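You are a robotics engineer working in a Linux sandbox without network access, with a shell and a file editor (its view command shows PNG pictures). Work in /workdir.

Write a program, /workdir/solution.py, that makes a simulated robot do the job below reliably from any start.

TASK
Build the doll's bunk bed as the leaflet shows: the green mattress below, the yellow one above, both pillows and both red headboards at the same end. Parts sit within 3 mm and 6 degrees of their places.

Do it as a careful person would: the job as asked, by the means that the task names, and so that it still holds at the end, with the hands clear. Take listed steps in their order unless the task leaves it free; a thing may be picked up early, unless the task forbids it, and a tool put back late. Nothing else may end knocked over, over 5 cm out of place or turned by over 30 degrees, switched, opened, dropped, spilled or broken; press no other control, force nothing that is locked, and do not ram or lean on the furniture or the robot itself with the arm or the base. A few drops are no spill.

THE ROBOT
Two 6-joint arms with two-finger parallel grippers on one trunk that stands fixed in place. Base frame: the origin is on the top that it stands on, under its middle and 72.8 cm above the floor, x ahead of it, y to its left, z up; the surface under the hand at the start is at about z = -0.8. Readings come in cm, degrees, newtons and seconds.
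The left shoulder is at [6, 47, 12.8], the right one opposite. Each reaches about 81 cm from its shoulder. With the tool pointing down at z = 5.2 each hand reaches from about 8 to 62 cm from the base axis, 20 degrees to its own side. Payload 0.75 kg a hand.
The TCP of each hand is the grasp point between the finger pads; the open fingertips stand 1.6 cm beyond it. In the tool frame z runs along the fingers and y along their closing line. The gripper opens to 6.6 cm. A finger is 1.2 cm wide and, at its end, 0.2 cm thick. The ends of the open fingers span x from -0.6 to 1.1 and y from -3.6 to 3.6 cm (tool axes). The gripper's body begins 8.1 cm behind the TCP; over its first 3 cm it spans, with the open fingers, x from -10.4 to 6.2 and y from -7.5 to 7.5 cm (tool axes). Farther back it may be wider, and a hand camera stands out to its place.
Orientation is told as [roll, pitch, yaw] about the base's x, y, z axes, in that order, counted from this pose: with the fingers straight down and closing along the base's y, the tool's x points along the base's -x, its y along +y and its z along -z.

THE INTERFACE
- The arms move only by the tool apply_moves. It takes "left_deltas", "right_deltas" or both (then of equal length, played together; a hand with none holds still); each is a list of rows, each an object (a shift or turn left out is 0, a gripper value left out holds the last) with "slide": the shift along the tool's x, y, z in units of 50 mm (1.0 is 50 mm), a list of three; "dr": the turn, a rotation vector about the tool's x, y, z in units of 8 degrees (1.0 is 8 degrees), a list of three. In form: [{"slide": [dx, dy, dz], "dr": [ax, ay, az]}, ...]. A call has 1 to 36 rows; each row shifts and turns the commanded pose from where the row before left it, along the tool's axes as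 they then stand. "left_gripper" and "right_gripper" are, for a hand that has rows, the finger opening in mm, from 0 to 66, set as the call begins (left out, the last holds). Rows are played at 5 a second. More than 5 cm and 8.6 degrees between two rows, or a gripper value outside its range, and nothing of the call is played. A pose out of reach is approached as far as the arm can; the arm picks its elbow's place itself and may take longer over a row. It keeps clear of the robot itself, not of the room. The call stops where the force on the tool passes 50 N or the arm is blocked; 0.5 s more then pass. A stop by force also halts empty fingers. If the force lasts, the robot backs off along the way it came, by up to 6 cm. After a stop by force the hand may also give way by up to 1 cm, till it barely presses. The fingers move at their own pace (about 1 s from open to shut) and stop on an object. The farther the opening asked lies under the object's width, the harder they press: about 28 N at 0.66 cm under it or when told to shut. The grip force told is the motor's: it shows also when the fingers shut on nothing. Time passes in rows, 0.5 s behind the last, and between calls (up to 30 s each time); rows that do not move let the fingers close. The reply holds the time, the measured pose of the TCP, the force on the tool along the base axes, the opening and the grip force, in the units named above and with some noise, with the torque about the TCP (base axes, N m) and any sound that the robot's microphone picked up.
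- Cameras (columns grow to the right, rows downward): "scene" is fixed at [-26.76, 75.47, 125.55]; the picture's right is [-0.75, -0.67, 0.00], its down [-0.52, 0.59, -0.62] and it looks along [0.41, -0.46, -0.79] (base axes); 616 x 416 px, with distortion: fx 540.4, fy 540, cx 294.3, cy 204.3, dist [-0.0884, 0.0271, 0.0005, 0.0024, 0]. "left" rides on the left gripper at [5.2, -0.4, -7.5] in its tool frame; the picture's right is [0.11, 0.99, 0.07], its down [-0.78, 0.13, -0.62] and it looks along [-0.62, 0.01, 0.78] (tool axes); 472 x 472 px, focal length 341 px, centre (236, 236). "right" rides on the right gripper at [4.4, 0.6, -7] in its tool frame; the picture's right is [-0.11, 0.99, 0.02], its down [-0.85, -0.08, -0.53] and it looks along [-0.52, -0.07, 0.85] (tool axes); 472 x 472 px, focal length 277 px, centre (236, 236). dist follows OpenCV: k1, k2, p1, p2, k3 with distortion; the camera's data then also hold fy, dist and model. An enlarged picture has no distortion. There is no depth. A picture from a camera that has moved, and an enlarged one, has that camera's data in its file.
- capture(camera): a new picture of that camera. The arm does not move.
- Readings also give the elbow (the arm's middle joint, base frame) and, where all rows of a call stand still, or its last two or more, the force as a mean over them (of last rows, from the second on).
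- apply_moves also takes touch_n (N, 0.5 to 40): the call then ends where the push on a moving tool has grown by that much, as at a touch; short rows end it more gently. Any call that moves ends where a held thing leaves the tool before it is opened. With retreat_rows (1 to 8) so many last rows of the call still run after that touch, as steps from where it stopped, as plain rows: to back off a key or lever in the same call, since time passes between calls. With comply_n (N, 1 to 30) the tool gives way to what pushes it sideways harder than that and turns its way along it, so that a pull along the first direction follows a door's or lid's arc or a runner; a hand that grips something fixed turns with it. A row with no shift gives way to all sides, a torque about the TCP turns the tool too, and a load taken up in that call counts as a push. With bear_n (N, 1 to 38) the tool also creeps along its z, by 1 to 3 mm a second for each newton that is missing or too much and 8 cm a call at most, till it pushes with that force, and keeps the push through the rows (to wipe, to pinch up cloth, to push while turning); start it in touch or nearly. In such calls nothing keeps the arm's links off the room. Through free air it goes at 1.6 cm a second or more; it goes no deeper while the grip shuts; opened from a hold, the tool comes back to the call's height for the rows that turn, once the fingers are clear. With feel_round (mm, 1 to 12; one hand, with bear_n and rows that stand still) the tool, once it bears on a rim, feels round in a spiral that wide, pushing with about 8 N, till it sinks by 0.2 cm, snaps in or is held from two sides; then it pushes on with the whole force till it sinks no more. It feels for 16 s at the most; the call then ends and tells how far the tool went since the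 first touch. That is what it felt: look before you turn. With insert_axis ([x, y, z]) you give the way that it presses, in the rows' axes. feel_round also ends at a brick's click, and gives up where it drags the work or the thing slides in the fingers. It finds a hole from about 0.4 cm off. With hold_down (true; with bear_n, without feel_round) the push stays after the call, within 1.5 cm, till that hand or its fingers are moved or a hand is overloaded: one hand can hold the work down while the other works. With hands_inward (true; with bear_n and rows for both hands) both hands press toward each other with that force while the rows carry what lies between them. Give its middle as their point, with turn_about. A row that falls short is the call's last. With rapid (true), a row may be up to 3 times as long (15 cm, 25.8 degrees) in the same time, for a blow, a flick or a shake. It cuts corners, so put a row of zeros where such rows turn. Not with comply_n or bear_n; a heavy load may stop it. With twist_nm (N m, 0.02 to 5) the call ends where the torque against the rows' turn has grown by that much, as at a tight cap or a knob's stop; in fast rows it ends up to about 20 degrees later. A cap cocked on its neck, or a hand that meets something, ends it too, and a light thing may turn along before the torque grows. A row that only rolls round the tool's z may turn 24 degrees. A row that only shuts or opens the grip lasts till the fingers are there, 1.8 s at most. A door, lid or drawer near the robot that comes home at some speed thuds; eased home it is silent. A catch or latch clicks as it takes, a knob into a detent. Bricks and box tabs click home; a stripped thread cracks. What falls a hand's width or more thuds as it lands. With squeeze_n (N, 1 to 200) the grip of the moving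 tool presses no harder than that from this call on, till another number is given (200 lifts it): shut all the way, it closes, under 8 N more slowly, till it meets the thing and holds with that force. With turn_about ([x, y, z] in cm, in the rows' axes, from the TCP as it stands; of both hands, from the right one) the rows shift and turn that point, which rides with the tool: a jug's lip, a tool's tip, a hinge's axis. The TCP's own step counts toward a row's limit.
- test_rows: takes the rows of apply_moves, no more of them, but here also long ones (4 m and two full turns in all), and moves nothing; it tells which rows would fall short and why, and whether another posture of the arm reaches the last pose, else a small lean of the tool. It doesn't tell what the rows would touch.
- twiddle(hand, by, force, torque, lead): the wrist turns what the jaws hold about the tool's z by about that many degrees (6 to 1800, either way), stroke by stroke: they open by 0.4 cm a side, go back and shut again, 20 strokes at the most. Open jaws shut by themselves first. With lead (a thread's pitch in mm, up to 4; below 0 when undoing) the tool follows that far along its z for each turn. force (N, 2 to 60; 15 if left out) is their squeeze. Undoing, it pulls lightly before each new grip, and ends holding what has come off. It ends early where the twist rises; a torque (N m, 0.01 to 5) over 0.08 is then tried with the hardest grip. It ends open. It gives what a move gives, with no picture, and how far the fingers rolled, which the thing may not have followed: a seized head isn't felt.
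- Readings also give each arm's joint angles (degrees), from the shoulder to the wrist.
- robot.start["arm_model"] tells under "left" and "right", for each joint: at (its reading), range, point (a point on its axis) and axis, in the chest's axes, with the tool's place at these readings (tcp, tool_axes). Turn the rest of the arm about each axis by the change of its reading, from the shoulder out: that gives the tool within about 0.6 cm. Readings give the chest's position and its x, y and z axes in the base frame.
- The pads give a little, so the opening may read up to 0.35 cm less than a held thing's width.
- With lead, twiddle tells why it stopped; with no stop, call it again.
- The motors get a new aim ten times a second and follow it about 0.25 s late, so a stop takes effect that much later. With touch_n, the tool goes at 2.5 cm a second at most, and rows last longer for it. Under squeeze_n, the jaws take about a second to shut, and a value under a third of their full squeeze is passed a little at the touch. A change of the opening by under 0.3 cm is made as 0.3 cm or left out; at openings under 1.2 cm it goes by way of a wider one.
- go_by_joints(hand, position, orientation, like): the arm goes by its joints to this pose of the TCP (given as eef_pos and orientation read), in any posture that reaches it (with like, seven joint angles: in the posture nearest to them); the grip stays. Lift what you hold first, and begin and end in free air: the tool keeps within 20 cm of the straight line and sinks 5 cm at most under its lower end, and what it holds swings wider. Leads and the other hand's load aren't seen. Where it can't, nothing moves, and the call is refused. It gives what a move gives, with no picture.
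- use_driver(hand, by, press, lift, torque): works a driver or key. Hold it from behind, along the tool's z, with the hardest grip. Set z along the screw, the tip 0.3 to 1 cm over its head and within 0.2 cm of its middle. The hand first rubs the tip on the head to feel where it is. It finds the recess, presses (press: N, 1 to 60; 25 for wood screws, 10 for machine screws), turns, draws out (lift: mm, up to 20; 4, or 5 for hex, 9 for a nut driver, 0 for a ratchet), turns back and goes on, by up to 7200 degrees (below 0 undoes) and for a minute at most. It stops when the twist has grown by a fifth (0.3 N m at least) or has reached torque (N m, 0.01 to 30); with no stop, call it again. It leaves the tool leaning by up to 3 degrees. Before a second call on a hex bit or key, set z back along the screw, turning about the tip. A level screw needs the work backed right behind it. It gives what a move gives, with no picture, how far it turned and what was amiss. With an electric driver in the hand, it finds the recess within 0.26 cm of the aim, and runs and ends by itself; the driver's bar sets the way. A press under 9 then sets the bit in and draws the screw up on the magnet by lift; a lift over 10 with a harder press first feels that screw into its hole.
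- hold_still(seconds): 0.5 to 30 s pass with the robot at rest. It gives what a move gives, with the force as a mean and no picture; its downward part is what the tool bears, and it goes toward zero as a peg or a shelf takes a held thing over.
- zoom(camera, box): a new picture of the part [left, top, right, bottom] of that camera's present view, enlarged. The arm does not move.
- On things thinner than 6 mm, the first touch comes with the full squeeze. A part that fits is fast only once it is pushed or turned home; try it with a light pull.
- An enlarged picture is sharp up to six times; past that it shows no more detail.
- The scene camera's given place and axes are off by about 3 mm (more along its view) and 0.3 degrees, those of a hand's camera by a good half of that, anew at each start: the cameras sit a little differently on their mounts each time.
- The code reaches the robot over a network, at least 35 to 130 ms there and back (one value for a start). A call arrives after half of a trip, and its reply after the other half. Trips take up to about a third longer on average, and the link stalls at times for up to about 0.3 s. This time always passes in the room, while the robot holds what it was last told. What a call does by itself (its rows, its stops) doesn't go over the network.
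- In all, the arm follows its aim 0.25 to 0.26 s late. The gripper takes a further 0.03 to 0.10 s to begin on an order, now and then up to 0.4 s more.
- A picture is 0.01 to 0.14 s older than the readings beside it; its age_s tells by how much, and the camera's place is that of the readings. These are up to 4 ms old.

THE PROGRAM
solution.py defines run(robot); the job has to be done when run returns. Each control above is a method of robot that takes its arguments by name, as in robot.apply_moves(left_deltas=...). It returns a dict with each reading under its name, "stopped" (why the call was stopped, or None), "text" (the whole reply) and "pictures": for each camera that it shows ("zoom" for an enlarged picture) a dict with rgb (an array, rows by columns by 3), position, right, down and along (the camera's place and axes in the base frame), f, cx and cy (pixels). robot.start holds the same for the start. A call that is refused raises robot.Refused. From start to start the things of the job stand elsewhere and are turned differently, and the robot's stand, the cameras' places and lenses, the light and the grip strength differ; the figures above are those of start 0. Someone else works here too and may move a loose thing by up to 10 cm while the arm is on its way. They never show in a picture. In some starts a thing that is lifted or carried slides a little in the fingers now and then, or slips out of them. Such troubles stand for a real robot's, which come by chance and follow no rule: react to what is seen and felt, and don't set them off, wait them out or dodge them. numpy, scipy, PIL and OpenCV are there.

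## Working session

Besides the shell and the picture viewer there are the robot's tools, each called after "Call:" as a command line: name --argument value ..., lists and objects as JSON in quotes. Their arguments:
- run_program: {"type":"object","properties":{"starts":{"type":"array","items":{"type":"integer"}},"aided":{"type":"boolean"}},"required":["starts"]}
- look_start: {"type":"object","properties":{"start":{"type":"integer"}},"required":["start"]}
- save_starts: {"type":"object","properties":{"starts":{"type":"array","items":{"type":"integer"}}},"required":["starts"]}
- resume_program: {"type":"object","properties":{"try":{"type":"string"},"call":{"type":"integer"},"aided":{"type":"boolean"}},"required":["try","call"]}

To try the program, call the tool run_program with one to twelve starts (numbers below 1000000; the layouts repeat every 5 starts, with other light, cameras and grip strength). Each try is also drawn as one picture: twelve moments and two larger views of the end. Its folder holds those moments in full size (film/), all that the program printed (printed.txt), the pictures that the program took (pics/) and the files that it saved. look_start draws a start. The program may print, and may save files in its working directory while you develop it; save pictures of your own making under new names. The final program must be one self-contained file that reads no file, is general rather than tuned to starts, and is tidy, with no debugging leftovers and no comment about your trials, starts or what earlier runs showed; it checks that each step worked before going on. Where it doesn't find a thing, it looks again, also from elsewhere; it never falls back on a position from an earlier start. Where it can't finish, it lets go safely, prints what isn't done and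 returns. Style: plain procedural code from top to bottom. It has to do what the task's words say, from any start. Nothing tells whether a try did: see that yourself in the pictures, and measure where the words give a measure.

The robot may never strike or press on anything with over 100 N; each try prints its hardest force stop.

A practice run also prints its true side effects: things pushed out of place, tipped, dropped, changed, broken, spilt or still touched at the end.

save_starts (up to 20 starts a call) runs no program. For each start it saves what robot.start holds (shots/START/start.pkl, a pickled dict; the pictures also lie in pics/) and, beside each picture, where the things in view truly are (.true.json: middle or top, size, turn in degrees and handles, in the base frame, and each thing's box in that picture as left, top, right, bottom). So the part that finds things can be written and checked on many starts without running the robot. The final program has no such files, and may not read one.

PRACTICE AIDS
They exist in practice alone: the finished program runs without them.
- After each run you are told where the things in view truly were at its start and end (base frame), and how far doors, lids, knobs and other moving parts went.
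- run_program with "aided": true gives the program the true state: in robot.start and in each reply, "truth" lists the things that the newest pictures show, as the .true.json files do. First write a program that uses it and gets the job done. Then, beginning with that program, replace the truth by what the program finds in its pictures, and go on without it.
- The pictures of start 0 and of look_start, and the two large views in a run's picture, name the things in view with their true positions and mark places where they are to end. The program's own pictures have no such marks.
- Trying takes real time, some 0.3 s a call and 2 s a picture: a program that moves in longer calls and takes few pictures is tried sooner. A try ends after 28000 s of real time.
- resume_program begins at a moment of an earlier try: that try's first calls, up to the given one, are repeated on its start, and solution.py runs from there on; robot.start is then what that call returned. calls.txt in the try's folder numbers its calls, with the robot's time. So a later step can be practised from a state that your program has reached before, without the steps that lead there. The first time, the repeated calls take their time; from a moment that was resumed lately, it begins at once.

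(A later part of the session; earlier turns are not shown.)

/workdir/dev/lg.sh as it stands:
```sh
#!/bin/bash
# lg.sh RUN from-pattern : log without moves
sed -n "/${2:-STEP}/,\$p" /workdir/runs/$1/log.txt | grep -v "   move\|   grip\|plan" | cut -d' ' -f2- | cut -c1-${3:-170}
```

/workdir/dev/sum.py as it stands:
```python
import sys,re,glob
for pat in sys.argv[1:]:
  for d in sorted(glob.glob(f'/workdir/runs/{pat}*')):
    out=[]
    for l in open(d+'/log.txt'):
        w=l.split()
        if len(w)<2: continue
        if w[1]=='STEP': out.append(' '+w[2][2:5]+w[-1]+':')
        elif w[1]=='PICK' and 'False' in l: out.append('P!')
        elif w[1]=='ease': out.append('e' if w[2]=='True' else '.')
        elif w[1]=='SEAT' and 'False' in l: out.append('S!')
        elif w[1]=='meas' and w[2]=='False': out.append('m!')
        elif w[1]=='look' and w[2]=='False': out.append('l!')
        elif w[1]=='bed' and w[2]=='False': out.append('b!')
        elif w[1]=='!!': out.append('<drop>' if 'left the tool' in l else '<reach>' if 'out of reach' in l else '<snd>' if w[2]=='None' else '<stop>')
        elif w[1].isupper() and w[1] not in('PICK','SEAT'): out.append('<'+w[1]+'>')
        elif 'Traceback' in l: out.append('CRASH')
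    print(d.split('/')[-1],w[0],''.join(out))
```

View /workdir/pics/m.png

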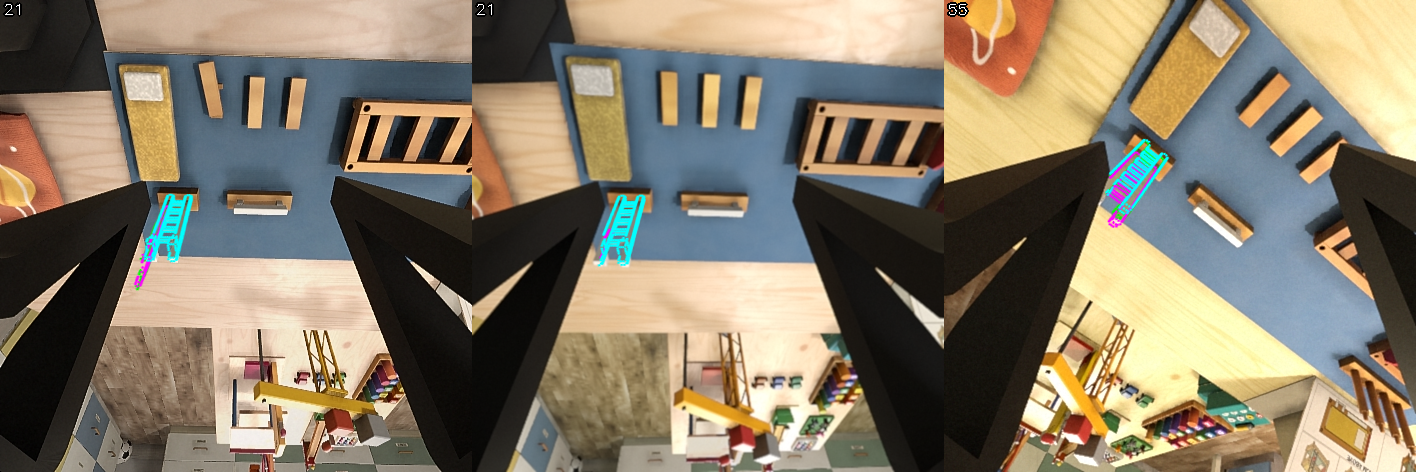

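Call:
run_program --starts '[3,6,7,8,9,10]'

```text
start 3: the program ran to its end; ended at 699 s after 402 calls; force stops 2, the hardest at 60 N; side effects: none; picture: runs/024_start3/film.png
truly, at the start (base frame, cm): bed post middle [40.6, 27.5, 5.7], turned 180.0 degrees; bed post middle [40.3, 23.8, 5.7], turned 103.0 degrees; bed post middle [40.1, 20.0, 5.7], turned -134.0 degrees; bed post middle [39.9, 16.2, 5.7], turned -3.0 degrees; upper bunk frame middle [33.2, 21.2, 3.0], turned 93.0 degrees; bed slat middle [18.7, -14.7, 1.8], turned 87.0 degrees; bed slat middle [18.4, -19.4, 1.8], turned -93.0 degrees; bed slat middle [16.8, -24.6, 1.8], turned -82.0 degrees; green mattress middle [20.4, 23.0, 2.0], turned -93.0 degrees; yellow mattress middle [21.0, -32.3, 2.0], turned -3.0 degrees; guard rail middle [31.7, -18.8, 3.0], turned 87.0 degrees; bunk ladder middle [31.9, -30.6, 7.8], turned -93.0 degrees; lower bunk frame middle [22.9, 0.7, 3.6], turned -93.0 degrees; blue work board middle [30.0, 0.3, 1.4], turned -93.0 degrees; leaflet middle [58.9, 37.1, 13.2], turned -93.0 degrees; toy crane jib middle [72.2, -4.5, 14.4], turned to 0.0 degrees (shut 0.0, open 90.0)
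truly, at the end (base frame, cm): bed post middle [25.9, -6.9, 7.2], turned 136.0 degrees; bed post middle [26.9, 8.5, 7.2], turned 69.0 degrees; bed post middle [4.8, 3.4, 0.5], turned 8.0 degrees; bed post middle [18.9, -6.4, 7.2], turned -22.0 degrees; upper bunk frame middle [33.2, 21.5, 3.0], turned 94.0 degrees; bed slat middle [18.7, -14.4, 1.8], turned 87.0 degrees; bed slat middle [18.5, -19.1, 1.8], turned -93.0 degrees; bed slat middle [16.9, -24.2, 1.8], turned -82.0 degrees; green mattress middle [23.0, 0.9, 4.3], turned -94.0 degrees; yellow mattress middle [22.6, -31.7, 2.0], turned -1.0 degrees; guard rail middle [13.2, 14.4, 0.9], turned 144.0 degrees; lower bunk frame middle [22.9, 1.1, 3.6], turned -94.0 degrees; blue work board middle [30.0, 0.7, 1.4], turned -93.0 degrees
truly, parts that move: toy crane jib turns from 0 (shut) to 90 (open) degrees: 0 at the start, 0 to 0 on the way, 0 at the end; toy crane skip slides from 0 (shut) to 150 (open) mm: -0 at the start, -0 to -0 on the way, -0 at the end
Not done: post, upper frame, slat, slat, slat, yellow mattress, guard rail, ladder

start 6: the program ran to its end; ended at 1627 s after 754 calls; force stops 1, the hardest at 56 N; side effects: none; picture: runs/024_start6/film.png
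truly, at the start (base frame, cm): bed post middle [42.7, 25.9, 5.2], turned -1.0 degrees; bed post middle [42.4, 22.1, 5.2], turned 104.0 degrees; bed post middle [42.1, 18.2, 5.2], turned -67.0 degrees; bed post middle [41.8, 14.4, 5.2], turned -43.0 degrees; upper bunk frame middle [33.8, 21.0, 2.5], turned 84.0 degrees; bed slat middle [19.5, -16.7, 1.3], turned -95.0 degrees; bed slat middle [19.1, -21.5, 1.3], turned 85.0 degrees; bed slat middle [18.7, -26.3, 1.3], turned 85.0 degrees; green mattress middle [22.1, 21.8, 1.5], turned -95.0 degrees; yellow mattress middle [21.5, -34.8, 1.5], turned -5.0 degrees; guard rail middle [32.7, -21.2, 2.5], turned 85.0 degrees; bunk ladder middle [32.7, -33.3, 7.4], turned -95.0 degrees; lower bunk frame middle [24.1, -1.1, 3.1], turned -95.0 degrees; blue work board middle [31.4, -1.7, 0.8], turned -95.0 degrees; leaflet middle [61.0, 34.6, 12.6], turned -95.0 degrees
truly, at the end (base frame, cm): bed post middle [33.9, -11.1, 6.8], turned -35.0 degrees; bed post middle [26.8, -11.6, 6.8], turned 68.0 degrees; bed post middle [32.8, 4.7, 6.8], turned -85.0 degrees; bed post middle [25.7, 4.2, 6.8], turned -87.0 degrees; upper bunk frame middle [29.8, -3.5, 12.6], turned -86.0 degrees; green mattress middle [29.8, -3.6, 3.8], turned -86.0 degrees; yellow mattress middle [29.6, -3.4, 12.7], turned -86.0 degrees; guard rail middle [19.3, 1.4, 0.7], turned 138.0 degrees; bunk ladder middle [18.6, -9.4, 1.1], turned -84.0 degrees; lower bunk frame middle [29.8, -3.4, 3.1], turned -86.0 degrees; blue work board middle [31.4, -1.7, 0.8], turned -95.0 degrees
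truly, parts that move: toy crane skip slides from 0 (shut) to 150 (open) mm: -0 at the start, -0 to -0 on the way, -0 at the end; toy crane jib turns from 0 (shut) to 90 (open) degrees: 0 at the start, 0 to 0 on the way, 0 at the end
Not done: ladder

start 7: the program ran to its end; ended at 1595 s after 800 calls; force stops 0; side effects: none; picture: runs/024_start7/film.png
truly, at the start (base frame, cm): bed post middle [41.7, 30.2, 5.5], turned -162.0 degrees; bed post middle [41.7, 26.3, 5.5], turned 8.0 degrees; bed post middle [41.7, 22.4, 5.5], turned 38.0 degrees; bed post middle [41.7, 18.5, 5.5], turned -100.0 degrees; upper bunk frame middle [33.2, 25.0, 2.8], turned 82.0 degrees; bed slat middle [21.5, -14.9, 1.5], turned 90.0 degrees; bed slat middle [21.5, -19.8, 1.5], turned 139.0 degrees; bed slat middle [21.5, -24.7, 1.5], turned -90.0 degrees; green mattress middle [21.1, 24.4, 1.7], turned -90.0 degrees; yellow mattress middle [24.9, -33.0, 1.7], turned 0.0 degrees; guard rail middle [35.3, -18.3, 2.8], turned 91.0 degrees; bunk ladder middle [36.1, -30.6, 7.7], turned -90.0 degrees; lower bunk frame middle [25.0, 1.3, 3.4], turned -90.0 degrees; blue work board middle [32.3, 1.3, 1.0], turned -90.0 degrees; leaflet middle [59.1, 39.8, 12.8], turned -90.0 degrees
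truly, at the end (base frame, cm): bed post middle [28.7, -6.6, 7.1], turned 160.0 degrees; bed post middle [21.4, -6.7, 7.1], turned -42.0 degrees; bed post middle [28.5, 9.5, 7.1], turned 9.0 degrees; bed post middle [21.2, 9.5, 7.1], turned -130.0 degrees; upper bunk frame middle [25.0, 1.5, 13.0], turned -89.0 degrees; bed slat middle [25.0, -3.5, 11.4], turned 90.0 degrees; bed slat middle [24.9, 6.3, 11.4], turned 91.0 degrees; bed slat middle [25.0, 1.4, 11.4], turned -89.0 degrees; green mattress middle [25.0, 1.3, 4.1], turned -89.0 degrees; yellow mattress middle [24.9, -33.0, 1.7], turned 0.0 degrees; guard rail middle [35.3, -18.3, 2.8], turned 91.0 degrees; bunk ladder middle [36.1, -30.6, 7.7], turned -90.0 degrees; lower bunk frame middle [24.9, 1.4, 3.4], turned -89.0 degrees; blue work board middle [32.3, 1.3, 1.0], turned -90.0 degrees
truly, parts that move: toy till total key slides from 0 (shut) to 3 (open) mm: -0 at the start, -0 to -0 on the way, -0 at the end
Not done: yellow mattress, guard rail, ladder

start 8: the program ran to its end; ended at 880 s after 575 calls; force stops 0; side effects: none; picture: runs/024_start8/film.png
truly, at the start (base frame, cm): bed post middle [40.6, 27.5, 5.7], turned 180.0 degrees; bed post middle [40.3, 23.8, 5.7], turned 103.0 degrees; bed post middle [40.1, 20.0, 5.7], turned -134.0 degrees; bed post middle [39.9, 16.2, 5.7], turned -3.0 degrees; upper bunk frame middle [33.2, 21.2, 3.0], turned 93.0 degrees; bed slat middle [18.7, -14.7, 1.8], turned 87.0 degrees; bed slat middle [18.4, -19.4, 1.8], turned -93.0 degrees; bed slat middle [16.8, -24.5, 1.8], turned -82.0 degrees; green mattress middle [20.4, 23.0, 2.0], turned -93.0 degrees; yellow mattress middle [21.0, -32.3, 2.0], turned -3.0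 degrees; guard rail middle [31.7, -18.8, 3.0], turned 87.0 degrees; bunk ladder middle [31.9, -30.6, 7.8], turned -93.0 degrees; blue work board middle [30.0, 0.3, 1.4], turned -93.0 degrees; lower bunk frame middle [22.9, 0.7, 3.6], turned -93.0 degrees; leaflet middle [58.9, 37.1, 13.2], turned -93.0 degrees; toy crane jib middle [72.2, -4.5, 14.4], turned to 0.0 degrees (shut 0.0, open 90.0)
truly, at the end (base frame, cm): bed post middle [25.8, -7.2, 7.2], turned 142.0 degrees; bed post middle [18.9, -6.7, 7.2], turned 65.0 degrees; bed post middle [26.9, 8.3, 7.2], turned -149.0 degrees; bed post middle [20.0, 8.7, 7.2], turned -25.0 degrees; upper bunk frame middle [22.9, 0.8, 12.8], turned -94.0 degrees; green mattress middle [22.9, 0.6, 4.3], turned -94.0 degrees; yellow mattress middle [22.9, 0.9, 13.0], turned -93.0 degrees; guard rail middle [19.6, 3.5, 13.2], turned 86.0 degrees; bunk ladder middle [18.7, -3.2, 7.8], turned -94.0 degrees; lower bunk frame middle [22.9, 0.7, 3.6], turned -94.0 degrees; blue work board middle [30.0, 0.3, 1.4], turned -93.0 degrees
truly, parts that move: toy crane jib turns from 0 (shut) to 90 (open) degrees: 0 at the start, 0 to 0 on the way, 0 at the end; toy crane skip slides from 0 (shut) to 150 (open) mm: -0 at the start, -0 to -0 on the way, -0 at the end

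start 9: the program ran to its end; ended at 1176 s after 740 calls; force stops 0; side effects: none; picture: runs/024_start9/film.png
truly, at the start (base frame, cm): bed post middle [41.8, 31.2, 5.1], turned -72.0 degrees; bed post middle [41.8, 27.3, 5.1], turned 115.0 degrees; bed post middle [41.7, 23.5, 5.1], turned 89.0 degrees; bed post middle [41.7, 19.6, 5.1], turned 108.0 degrees; upper bunk frame middle [32.5, 27.3, 2.4], turned 86.0 degrees; bed slat middle [21.6, -12.8, 1.2], turned 89.0 degrees; bed slat middle [21.1, -16.9, 1.2], turned -87.0 degrees; bed slat middle [21.4, -22.4, 1.2], turned -91.0 degrees; green mattress middle [21.6, 25.7, 1.4], turned -91.0 degrees; yellow mattress middle [24.7, -30.6, 1.4], turned -1.0 degrees; guard rail middle [35.0, -16.4, 2.4], turned 89.0 degrees; bunk ladder middle [35.7, -28.4, 7.3], turned -91.0 degrees; lower bunk frame middle [25.1, 3.0, 3.0], turned -91.0 degrees; blue work board middle [32.3, 2.9, 0.7], turned -91.0 degrees
truly, at the end (base frame, cm): bed post middle [29.8, -4.7, 6.6], turned -116.0 degrees; bed post middle [22.6, -4.6, 6.6], turned 64.0 degrees; bed post middle [29.9, 11.1, 6.6], turned 64.0 degrees; bed post middle [22.8, 11.1, 6.6], turned 90.0 degrees; upper bunk frame middle [26.3, 3.3, 12.4], turned -91.0 degrees; green mattress middle [26.4, 3.2, 3.7], turned -91.0 degrees; yellow mattress middle [26.4, 3.1, 12.6], turned -91.0 degrees; guard rail middle [22.8, 5.8, 12.8], turned 89.0 degrees; bunk ladder middle [22.3, -1.1, 7.3], turned -90.0 degrees; lower bunk frame middle [26.3, 3.2, 3.0], turned -90.0 degrees; blue work board middle [32.3, 2.9, 0.7], turned -91.0 degrees
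truly, parts that move: toy crane jib turns from 0 (shut) to 90 (open) degrees: 0 at the start, 0 to 0 on the way, 0 at the end; toy crane crank turns from 0 (shut) to 720 (open) degrees: -0 at the start, -0 to -0 on the way, -0 at the end

start 10: the program ran to its end; ended at 1737 s after 1079 calls; force stops 0; side effects: none; picture: runs/024_start10/film.png
truly, at the start (base frame, cm): bed post middle [39.1, 31.5, 4.9], turned 72.0 degrees; bed post middle [39.4, 27.8, 4.9], turned 76.0 degrees; bed post middle [39.8, 24.1, 4.9], turned 6.0 degrees; bed post middle [40.1, 20.3, 4.9], turned -174.0 degrees; upper bunk frame middle [30.9, 23.9, 2.3], turned -95.0 degrees; bed slat middle [23.9, -13.3, 1.1], turned 90.0 degrees; bed slat middle [24.3, -17.9, 1.1], turned -55.0 degrees; bed slat middle [24.8, -22.6, 1.1], turned -85.0 degrees; green mattress middle [20.0, 24.1, 1.3], turned -85.0 degrees; yellow mattress middle [28.8, -30.3, 1.3], turned 5.0 degrees; guard rail middle [37.3, -15.3, 2.3], turned 95.0 degrees; bunk ladder middle [39.3, -26.9, 7.0], turned -85.0 degrees; lower bunk frame middle [25.8, 2.5, 2.9], turned -85.0 degrees; blue work board middle [32.8, 3.1, 0.6], turned -85.0 degrees; leaflet middle [55.8, 43.9, 12.5], turned -85.0 degrees
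truly, at the end (base frame, cm): bed post middle [32.3, -3.7, 6.4], turned 34.0 degrees; bed post middle [25.5, -5.0, 6.4], turned 24.0 degrees; bed post middle [29.4, 11.5, 6.4], turned -13.0 degrees; bed post middle [22.5, 10.1, 6.4], turned 162.0 degrees; upper bunk frame middle [27.5, 3.2, 12.1], turned -79.0 degrees; green mattress middle [27.4, 3.2, 3.6], turned -79.0 degrees; yellow mattress middle [27.4, 3.0, 12.2], turned -79.0 degrees; guard rail middle [23.5, 4.9, 12.4], turned 101.0 degrees; bunk ladder middle [45.2, -27.4, 1.4], turned -85.0 degrees; lower bunk frame middle [27.4, 3.2, 2.9], turned -79.0 degrees; blue work board middle [32.9, 3.3, 0.6], turned -85.0 degrees
truly, parts that move: toy crane skip slides from 0 (shut) to 150 (open) mm: -0 at the start, -0 to -0 on the way, -0 at the end
Not done: ladder
```

```bash
cd /workdir; python3 dev/sum.py 024
```

```text
024_start10 [3376/305]  gre75:<drop>e pos107:e pos140:e pos172:e pos205:e upp238:e sla270:e sla306:e sla343:..e yel400:<drop>e gua433:....................e lad679:...ee.e..b!.b!.b!.b!..................<PUTBACK> lad1058:<FORGET>l!P! lad1060:<FORGET> lad1063:<FORGET> lad1066:<FORGET> lad1069:<FORGET> lad1072:<FORGET> lad1075:<FORGET>
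024_start3 [911/112]  gre89:eee pos151:e pos185:e pos219:e pos251:e<FORGET>S! pos283:P! pos303:P! pos315:<FORGET>l!P! pos317:<stop><stop>P! pos348:<FORGET>l!P! pos350:P! pos364:m!m!em!<FORGET>S!
024_start6 [2342/628]  gre69:<drop>eS! gre101:<drop>b!ee pos147:e pos181:e pos219:e pos251:e upp283:e sla316:..eS! sla373:l!P! sla376:P! sla388:l!P! sla390:<stop>b!b!m!b!m!.b!m!.b!m!.b!m!e sla471:e sla508:e yel543:<drop>e gua576:e lad610:m!m!eb!m!<FORGET>S! lad645:<FORGET> lad651:<FORGET> lad654:<FORGET> lad682:<FORGET> lad713:<FORGET> lad744:<FORGET> lad747:<FORGET>
024_start7 [1686/195]  gre86:<drop>e pos118:e pos150:e pos186:e pos218:e upp250:e sla282:...e sla348:e sla381:e yel416: yel463: yel511: yel559: yel607: yel655: yel703: yel751:
024_start8 [1236/149]  gre72:<drop>ee pos120:e pos154:e pos186:e pos218:e upp251:e sla284:e sla319:.e sla367:e yel399:<drop>eeeeee gua497:e lad529:.e
024_start9 [1609/167]  gre68:<drop>eeeeee pos169:e pos202:e pos235:e pos268:e upp299:<drop>P! upp306:e sla339:m!m!.m!.m!.m!em! sla412:.e sla458:.e yel505:ee gua551:......e lad666:m!m!em!S! lad702:e
```

```bash
cd /workdir
grep "spot" runs/024_start3/log.txt | cut -d' ' -f3- | sed 's/[0-9.]*,[0-9.]*,[0-9.]*,[0-9.]*,//g' | cut -c1-170 | grep "\[" ; dev/lg.sh 024_start3 "call 251" 150 | grep -v "spot" | head -30
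```

```text
yellow mattress #22:0.38 -> [21 -32.1 0.3 -2.8 0.4 177.5]
guard rail #27:0.10 -> [31.5 -18.4 2.2 -1.6 0.1 86.4]
slat #29:0.64 #30:0.87 #31:0.88 #32:0.59 #33:0.16 #34:0.48 -> [18.2 -19.1 1.7 2 -0.9 87.4] [16.7 -24.3 1.1 1 -0.2 98]
ladder #36:0.42 -> [31.3 -30.2 12.5 2 2 87.1]
green mattress #43:0.34 -> [20 23.4 0.5 -0.1 -0.6 87.1]
upper frame #44:0.45 -> [32.7 21.7 2.6 0 0.3 -86.2]
post #46:0.82 #47:0.89 #48:0.84 #49:0.59 -> [39.4 16.7 5.6 0.3 -0.1 0.1] [39.6 20.5 5.7 0.2 0 0] [39.8 24.2 5.6 0.1 0.1 0] [40 28 5.6 0.1 0 -9.4]
slat #53:0.49 #54:0.20 #55:0.64 #56:0.94 -> [18.5 -14.1 1.4 -0.2 0.8 87.3]
post #166:0.40 -> [20.7 -34.3 1.3 2.3 90 -2.3]
post #181:0.55 #182:0.37 -> [21.7 -30 1.3 -125.4 3.7 125.7]
post #186:0.71 -> [31.4 -18.1 1.4 -67 70.5 67.2]
STEP ('post', 'lower frame', (8.2, 3.7, 3.6)) call 251
  look True #145:0.88 [-0.01 0 0.04 -0.06 -0.06 0]
PICK post True 1.18
  meas True 1.18 #147:0.87,0.82 n1:0.92 d [0 0 0 0.3 -0.7 0] off [-0.01 -0.09 3.89 -0.01 0.32 -0.16] reg [0.04 0.03 -0.08]
  meas True 1.18 #151:0.90,0.81 n1:0.88 d [0 0 -0.1 0 -0.2 0] off [-0.05 -0.11 2.09 -0.11 0.53 0.25] reg [0.05 0.04 -0.11]
  ease True draws 3 [0.02 0.05 1.53] [-0.15 0.02 0.8]
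  meas True 1.18 #155:0.86,0.77 n1:0.89 d [0 0 -0.1 -0.2 3.5 0] off [-0.18 -0.05 0.13 0.5 -2.99 -0.27] reg [0.05 0.06 -0.09]
FORGET post [19.51 8.7 7.26]
SEAT post False #159:0.76,0.76,0.75,0.07,0.07 [-0.18 -0.05 0.12 0.5 -2.99 -0.26]
STEP ('post', 'lower frame', (8.2, 3.7, 3.6)) call 283
  look True #167:0.77 [0.05 0.24 -0.09 0.03 0.21 0]
PICK post False 2.9
STEP ('post', 'lower frame', (8.2, 3.7, 3.6)) call 303
  look True #168:0.45,0.43,0.40,0.43,0.40 [0.01 0.03 -0.02 0.33 -0.11 0]
PICK post False 2.9
STEP ('post', 'lower frame', (8.2, 3.7, 3.6)) call 315
FORGET post [20.56 -33.97 1.38]
  look False #169:0.13,0.07,0.18,0.39,0.37 [0 0 0 0 0 0]
PICK post False 2.9
STEP ('post', 'lower frame', (8.2, 3.7, 3.6)) call 317
  look True #183:0.40,0.39,0.45,0.39,0.40 [-0.03 -0.03 -0.16 0.18 0.2 0]
!! stopped in row 8 (right hand): the force on the tool passed its limit at 50 N (the readings are from after the stop); the commanded pose is now the
!! stopped in row 6 (right hand): the force on the tool passed its limit at 60 N (the readings are from after the stop); the commanded pose is now the
PICK post False 6.6
STEP ('post', 'lower frame', (8.2, 3.7, 3.6)) call 348
FORGET post [21.87 -30.02 1.36]
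  look False #184:0.41,0.41,0.44,0.40,0.38 [0 0 0 0 0 0]
PICK post False 6.6
STEP ('post', 'lower frame', (8.2, 3.7, 3.6)) call 350
  look True #187:0.27,0.23,0.28,0.80,0.30 [-0.57 -0.29 -0.28 0.43 0.77 0]
```

```bash
cd /workdir; grep "spot yellow" runs/024_start7/log.txt | head -3 | cut -c1-170; echo; dev/lg.sh 024_start6 "call 316" 150 | head -40
```

```text
STEP ('slat', 'upper frame', (5, 0, -1.2)) call 316
  look True #175:0.91 [0.12 -0.05 0.34 -1.12 0.46 -0.06]
PICK slat True 1.62
  bed True #176:0.88 [-0.02 -0.1 0 0 -0.01 0.08]
  meas True 1.62 #177:0.71,0.87 n1:0.86 d [0 -0.2 0 -0.8 0.2 0.3] off [-0.15 0.01 4.23 0.12 -1.05 -0.04] reg [0.04 0 0.03]
  meas True 1.62 #181:0.71,0.87 n1:0.86 d [0 0 0 -0.6 0.4 0] off [0.05 -0.03 2.25 0.64 -0.56 -0.14] reg [0.03 -0.01 -0.01]
  ease False draws 4 [0.05 0 1.75] [0.09 0 1.13] [0.12 -0.03 0.41] [0.12 -0.03 0.41]
  meas True 1.62 #185:0.70,0.88 n1:0.75 d [0 0 0 0.3 0.2 0.2] off [0.01 0.12 2.25 0.27 0.35 -0.03] reg [0.02 -0.01 -0.06]
  ease False draws 2 [-0.02 -0.01 1.85] [-0.04 0.01 1.35] [-0.05 0.02 1.3]
  meas True 1.62 #189:0.78,0.88 n1:0.88 d [0 0 0 0.2 0.2 -0.1] off [0.01 -0.05 2.22 0.15 0.39 -0.12] reg [0 -0.03 -0.04]
  ease True draws 2 [-0.02 -0.02 1.85] [0 -0.04 0.99] [0.02 -0.04 0.04]
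  meas True 1.62 #193:0.79,0.87 n1:0.92 d [-0.1 0 0.1 0 0.6 -0.1] off [0 -0.08 -0.05 0.56 -0.02 0.25] reg [0.03 -0.02 -0.04]
  bed True #199:0.44 #200:0.28,0.22,0.34,0.26,0.31 [0.39 -0.12 0.01 0.01 0 -0.14]
SEAT slat False #197:0.43,0.38,0.44,0.21,0.85 [0.46 0.04 0.02 0.92 0.82 0.04]
STEP ('slat', 'upper frame', (5, 0, -1.2)) call 373
  look False #202:0.66,0.62,0.51,0.51,0.63 [0.6 -0.52 2.05 -26.14 -4.72 -1.68]
PICK slat False 6.56
STEP ('slat', 'upper frame', (5, 0, -1.2)) call 376
  look True #203:0.63,0.53,0.46,0.48,0.50 [-0.04 0.61 0.04 -1.84 -5.43 -0.61]
PICK slat False 6.59
STEP ('slat', 'upper frame', (5, 0, -1.2)) call 388
  look False #204:0.61,0.46,0.62,0.36,0.59 [-0.12 0.75 -1.59 26.23 6.65 0.8]
PICK slat False 6.59
STEP ('slat', 'upper frame', (5, 0, -1.2)) call 390
  look True #205:0.93 [0.18 -0.02 -0.15 1.52 1.13 0.06]
!! stopped in row 7 (left hand): the force on the tool passed its limit at 56 N (the readings are from after the stop); the commanded pose is now the 
PICK slat True 1.27
  bed False #206:0.05 #207:0.28,0.23,0.23,0.14,0.17 [0 0 0 0 0 0]
  bed False #210:0.07 #211:0.17,0.23,0.25,0.18,0.31 [0 0 0 0 0 0]
  meas False 1.27 #208:0.03,0.07 n47:0.42 d [0 0 0 0 0 0] off [0.04 0.03 3.93 0.01 -0.25 0.18] reg [0.03 -0.05 -0.08]
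  bed False #215:0.08 #216:0.15,0.18,0.25,0.15,0.21 [0 0 0 0 0 0]
  meas False 1.27 #213:0.02,0.08 n47:0.44 d [0 0 0 0 0 0] off [0.17 0.01 2.01 0.01 -0.16 0.37] reg [0.03 -0.05 -0.08]
  ease False draws 4 [0.02 0.04 1.83] [0.08 0.05 1.33] [0.09 0.05 1.05] [0.12 0.05 1.05] [0.12 0.05 1.05]
  bed False #220:0.10 #221:0.28,0.19,0.18,0.19,0.16 [0 0 0 0 0 0]
  meas False 1.27 #218:0.02,0.10 n47:0.42 d [0 0 0 0 0 0] off [0.06 0.11 2.06 -0.01 -0.25 -0.13] reg [0.03 -0.05 -0.08]
  ease False draws 4 [0.02 0.05 1.99] [0.02 0.04 1.08] [0.26 0.14 1.07] [0.5 0.26 1.08]
  bed False #225:0.15 #226:0.19,0.27,0.31,0.18,0.18 [0 0 0 0 0 0]
  meas False 1.27 #223:0.02,0.15 n47:0.44 d [0 0 0 0 0 0] off [-0.09 -0.05 2.19 0.11 -0.06 0.02] reg [0.03 -0.05 -0.08]
  ease False draws 1 [0.02 0.01 1.88] [0.01 0.05 1.22] [0.07 0.06 1.05] [0.15 0.07 1.05]
  bed False #230:0.15 #231:0.22,0.17,0.21,0.20,0.18 [0 0 0 0 0 0]
```

```bash
cd /workdir && wc -l src/*.py && cat build.sh && cat src/a_base.py
```

```text
  218 src/a_base.py
  123 src/b_shapes.py
  257 src/c_vision.py
  167 src/d_1_space.py
  112 src/d_2_calib.py
  118 src/d_3_find.py
  316 src/d_4_work.py
 1311 total
#!/bin/bash
# build.sh [extra files]: concatenates src into solution.py
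cd /workdir; cat src/a_base.py src/b_shapes.py src/c_vision.py src/d_*.py "$@" > solution.py; cp solution.py dev/S.py; python3 -m py_compile solution.py; rm -rf __pycache__
"""Builds the doll's bunk bed in the leaflet's order. Lengths are in cm, angles in degrees."""
from itertools import product

import cv2
import numpy as np
from numpy.linalg import inv, norm
from scipy.spatial.transform import Rotation

# ---------------------------------------------------------------- poses


def pose(rotation, position):
    T = np.eye(4)
    T[:3, :3], T[:3, 3] = rotation, position
    return T


def shift(x, y, z):
    return pose(np.eye(3), (x, y, z))


def turn(x, y, z):
    return pose(cv2.Rodrigues(np.radians([x, y, z]))[0], (0, 0, 0))


def from_six(six):
    return shift(*six[:3]) @ turn(*six[3:])


def to_six(T):
    return np.r_[T[:3, 3], Rotation.from_matrix(T[:3, :3]).as_rotvec(degrees=True)]


def carry(T, points):
    return np.asarray(points, float) @ T[:3, :3].T + T[:3, 3]


def unit(v):
    return v / np.maximum(norm(v, axis=-1, keepdims=True), 1e-12)


def heading(v):
    return np.degrees(np.arctan2(v[1], v[0]))


def raised(T, height):
    return shift(0, 0, height) @ T


# ---------------------------------------------------------------- arm model

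SHOULDER = {'left': np.array([6, 47, 12.8]), 'right': np.array([6, -47, 12.8])}
UPPER_ARM, FOREARM, HAND_LENGTH = 30.594, 30.0, 19.98
JOINT_LOW = np.array([-150, -150, 18, -120, 15, -170])
JOINT_HIGH = np.array([150, -12, 150, 120, 119, 170])
# A joint's aim must lead it by SAG * load, plus FRICTION + LOAD_FRICTION * |load| along its way.
SAG = np.array([0, -0.81, -0.353, -1.548, -1.627, 0])
FRICTION = np.array([0.164, 0.395, 0.275, 0.116, 0.213, 0.184])
LOAD_FRICTION = np.array([0, 0.388, 0.131, 0.88, 0, 0])
# Spread of an arm's errors: joint zeros, flex of shoulder and elbow, its foot, its camera's mount.
ERROR_SPREAD = np.array([3, 2, 2, 4, 4, 4, 0.6, 0.6, 0.3, 0.3, 0.3, 0.4, 0.4, 0.01,
                         0.2, 0.2, 0.25, 0.2, 0.2, 0.2])


def arm_links(side, q):
    """Frames of the upper arm, the forearm, the wrist and the tool."""
    upper = shift(*SHOULDER[side]) @ turn(0, 0, q[0]) @ turn(0, q[1], 0)
    fore = upper @ shift(UPPER_ARM, 0, 0) @ turn(0, q[2], 0)
    wrist = fore @ shift(FOREARM, 0, 0) @ turn(q[3], 0, 0) @ turn(0, q[4], 0)
    return upper, fore, wrist, wrist @ shift(HAND_LENGTH, 0, 0) @ turn(q[5], 0, 0) @ turn(0, 90, 0)


def forward(side, q):
    return arm_links(side, q)[3]


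def inverse(side, T):
    wrist = T[:3, 3] - HAND_LENGTH * T[:3, 2] - SHOULDER[side]
    span = norm(wrist)
    bend = np.arccos(np.clip((span ** 2 - UPPER_ARM ** 2 - FOREARM ** 2) / (2 * UPPER_ARM * FOREARM), -1, 1))
    lift = -np.arcsin(wrist[2] / span) - np.arctan2(FOREARM * np.sin(bend), UPPER_ARM + FOREARM * np.cos(bend))
    M = (turn(0, 0, heading(wrist)) @ turn(0, np.degrees(lift + bend), 0)).T @ T @ turn(0, -90, 0)
    return np.degrees([np.arctan2(wrist[1], wrist[0]), lift, bend, np.arctan2(M[1, 0], -M[2, 0]),
                       np.arccos(np.clip(M[0, 0], -1, 1)), np.arctan2(M[0, 1], M[0, 2])])


def joint_loads(side, q):
    """Gravity's moment about each joint, in kg m."""
    upper, fore, wrist, tool = arm_links(side, q)
    masses = [(1.214, fore[:3, 3]), (2.175, wrist[:3, 3]), (1.0, tool[:3, 3])]
    loads = np.zeros(6)
    for i, at, axis, first in ((1, upper, upper[:3, 1], 0), (2, fore, fore[:3, 1], 1),
                               (3, wrist, fore[:3, 0], 2), (4, wrist, wrist[:3, 1], 2)):
        lever = sum(mass * (place - at[:3, 3]) for mass, place in masses[first:])
        loads[i] = 0.01 * (axis[1] * lever[0] - axis[0] * lever[1])
    return loads


def arm_foot(side, errors):
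    return shift(*SHOULDER[side]) @ from_six(errors[8:14]) @ shift(*-SHOULDER[side])


def joint_errors(errors, loads):
    return errors[:6] + np.r_[0, errors[6:8] * (loads[1:3] - (1.5, 0.9)), 0, 0, 0]


def true_tool(side, errors, q):
    """Where the tool really is when the motors read q."""
    return arm_foot(side, errors) @ forward(side, q + joint_errors(errors, joint_loads(side, q)))


def tool_pose(arm):
    return true_tool(arm['side'], arm['errors'], arm['q'])


def camera_mount(arm):
    return arm['mount'] @ from_six(arm['errors'][14:])


def joints_for(arm, tool):
    q = inverse(arm['side'], inv(arm_foot(arm['side'], arm['errors'])) @ tool)
    return q - joint_errors(arm['errors'], joint_loads(arm['side'], q - arm['errors'][:6]))


def joint_room(arm, tool):
    """Degrees left to the nearest joint limit; below zero the pose is out of reach."""
    q = inverse(arm['side'], inv(arm_foot(arm['side'], arm['errors'])) @ tool) - arm['errors'][:6]
    return min((q - JOINT_LOW).min(), (JOINT_HIGH - q).min())


# ---------------------------------------------------------------- moving


def read_pose(reply, side):
    rotation = Rotation.from_euler('xyz', reply[side + '_orientation'], degrees=True).as_matrix()
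    return pose(rotation @ np.diag([-1, 1, -1]), reply[side + '_eef_pos'])


def take_readings(job, reply):
    for side, arm in job['arms'].items():
        arm['q'] = inverse(side, read_pose(reply, side))
        arm['opening'], arm['squeeze'] = reply[side + '_opening'], reply[side + '_grasp_force']
    job['stop'] = reply.get('stopped') or ''


def lead(side, q, sense):
    """The joint aims that hold the arm at q while its joints turn in this sense."""
    loads = joint_loads(side, q)
    return q + SAG * loads + sense * (FRICTION + LOAD_FRICTION * np.abs(loads))


def resting_aim(arm):
    return forward(arm['side'], lead(arm['side'], arm['q'], 0))


def play(job, arm, aims, rest, opening=None):
    """Sends the arm's aim through these poses; False if it was stopped or fell short."""
    rows = []
    for aim in aims:
        step = to_six(inv(arm['aim']) @ aim)
        for left in range(int(max(norm(step[:3]) / 4.7, norm(step[3:]) / 8.2)) + 1, 0, -1):
            step = to_six(inv(arm['aim']) @ aim) / left
            slide, spin = np.round(step[:3] / 5, 3), np.round(step[3:] / 8, 3)
            rows.append({'slide': slide.tolist(), 'dr': spin.tolist()})
            arm['aim'] = arm['aim'] @ from_six(np.r_[slide * 5, spin * 8])
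    rows += [{'slide': [0, 0, 0]}] * rest
    grip = {} if opening is None else {arm['side'] + '_gripper': float(np.clip(10 * opening, 0, 66))}
    for first in range(0, len(rows), 36):
        reply = job['robot'].apply_moves(**{arm['side'] + '_deltas': rows[first:first + 36]}, **grip)
        take_readings(job, reply)
        if reply['stopped'] or 'out of reach' in reply['text']:
            arm['aim'] = resting_aim(arm)
            return False
    return True


def between(side, start, goal, share):
    """A pose on the way between two postures: the TCP goes straight, the wrist turns evenly."""
    line = (1 - share) * forward(side, start)[:3, 3] + share * forward(side, goal)[:3, 3]
    return pose(forward(side, start + share * (goal - start))[:3, :3], line)


def move(job, arm, *tools, pace=2.5, free=True, opening=None):
    """Takes the tool through these poses, at most `pace` cm a row. What it misses by in free air is learnt."""
    side, aims, last = arm['side'], [], arm['q']
    for tool in tools:
        start, goal = last, joints_for(arm, tool)
        way = norm(forward(side, goal)[:3, 3] - forward(side, start)[:3, 3])
        count = int(1.5 * max(way / pace, np.abs(goal - start).max() / 7.5)) + 2
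        for t in np.arange(1, count + 1) / count:
            q = inverse(side, between(side, start, goal, t * t * (3 - 2 * t)))
            q = np.clip(q, JOINT_LOW - 3, JOINT_HIGH + 3)
            led = lead(side, q, np.clip((q - last) * count ** 2 / 0.05, -1, 1))
            aims.append(forward(side, led))
            last = q
    done = play(job, arm, aims, 2, opening)
    if done and free:
        miss = norm(to_six(inv(forward(side, last)) @ forward(side, arm['q'])) / np.repeat((0.3, 0.9), 3))
        arm['aim'] = forward(side, led + (0.9 - 0.7 / (1 + miss ** 2)) * (arm['q'] - last))
    return done


def sunk(arm, depth):
    """The joints after the shoulder alone has lowered the tool by so much."""
    return arm['q'] + (0, np.degrees(depth / norm(tool_pose(arm)[:2, 3] - SHOULDER[arm['side']][:2])), 0, 0, 0, 0)


def sink(job, arm, depth):
    """Lowers the tool by the shoulder. Friction holds the other joints, so it strays less than in a move."""
    goal = sunk(arm, depth)
    play(job, arm, [forward(arm['side'], lead(arm['side'], goal, np.sign(goal - arm['q'])))], 2)


def set_grip(job, arm, opening):
    if not play(job, arm, [], 5, opening):
        play(job, arm, [], 3, opening)
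```

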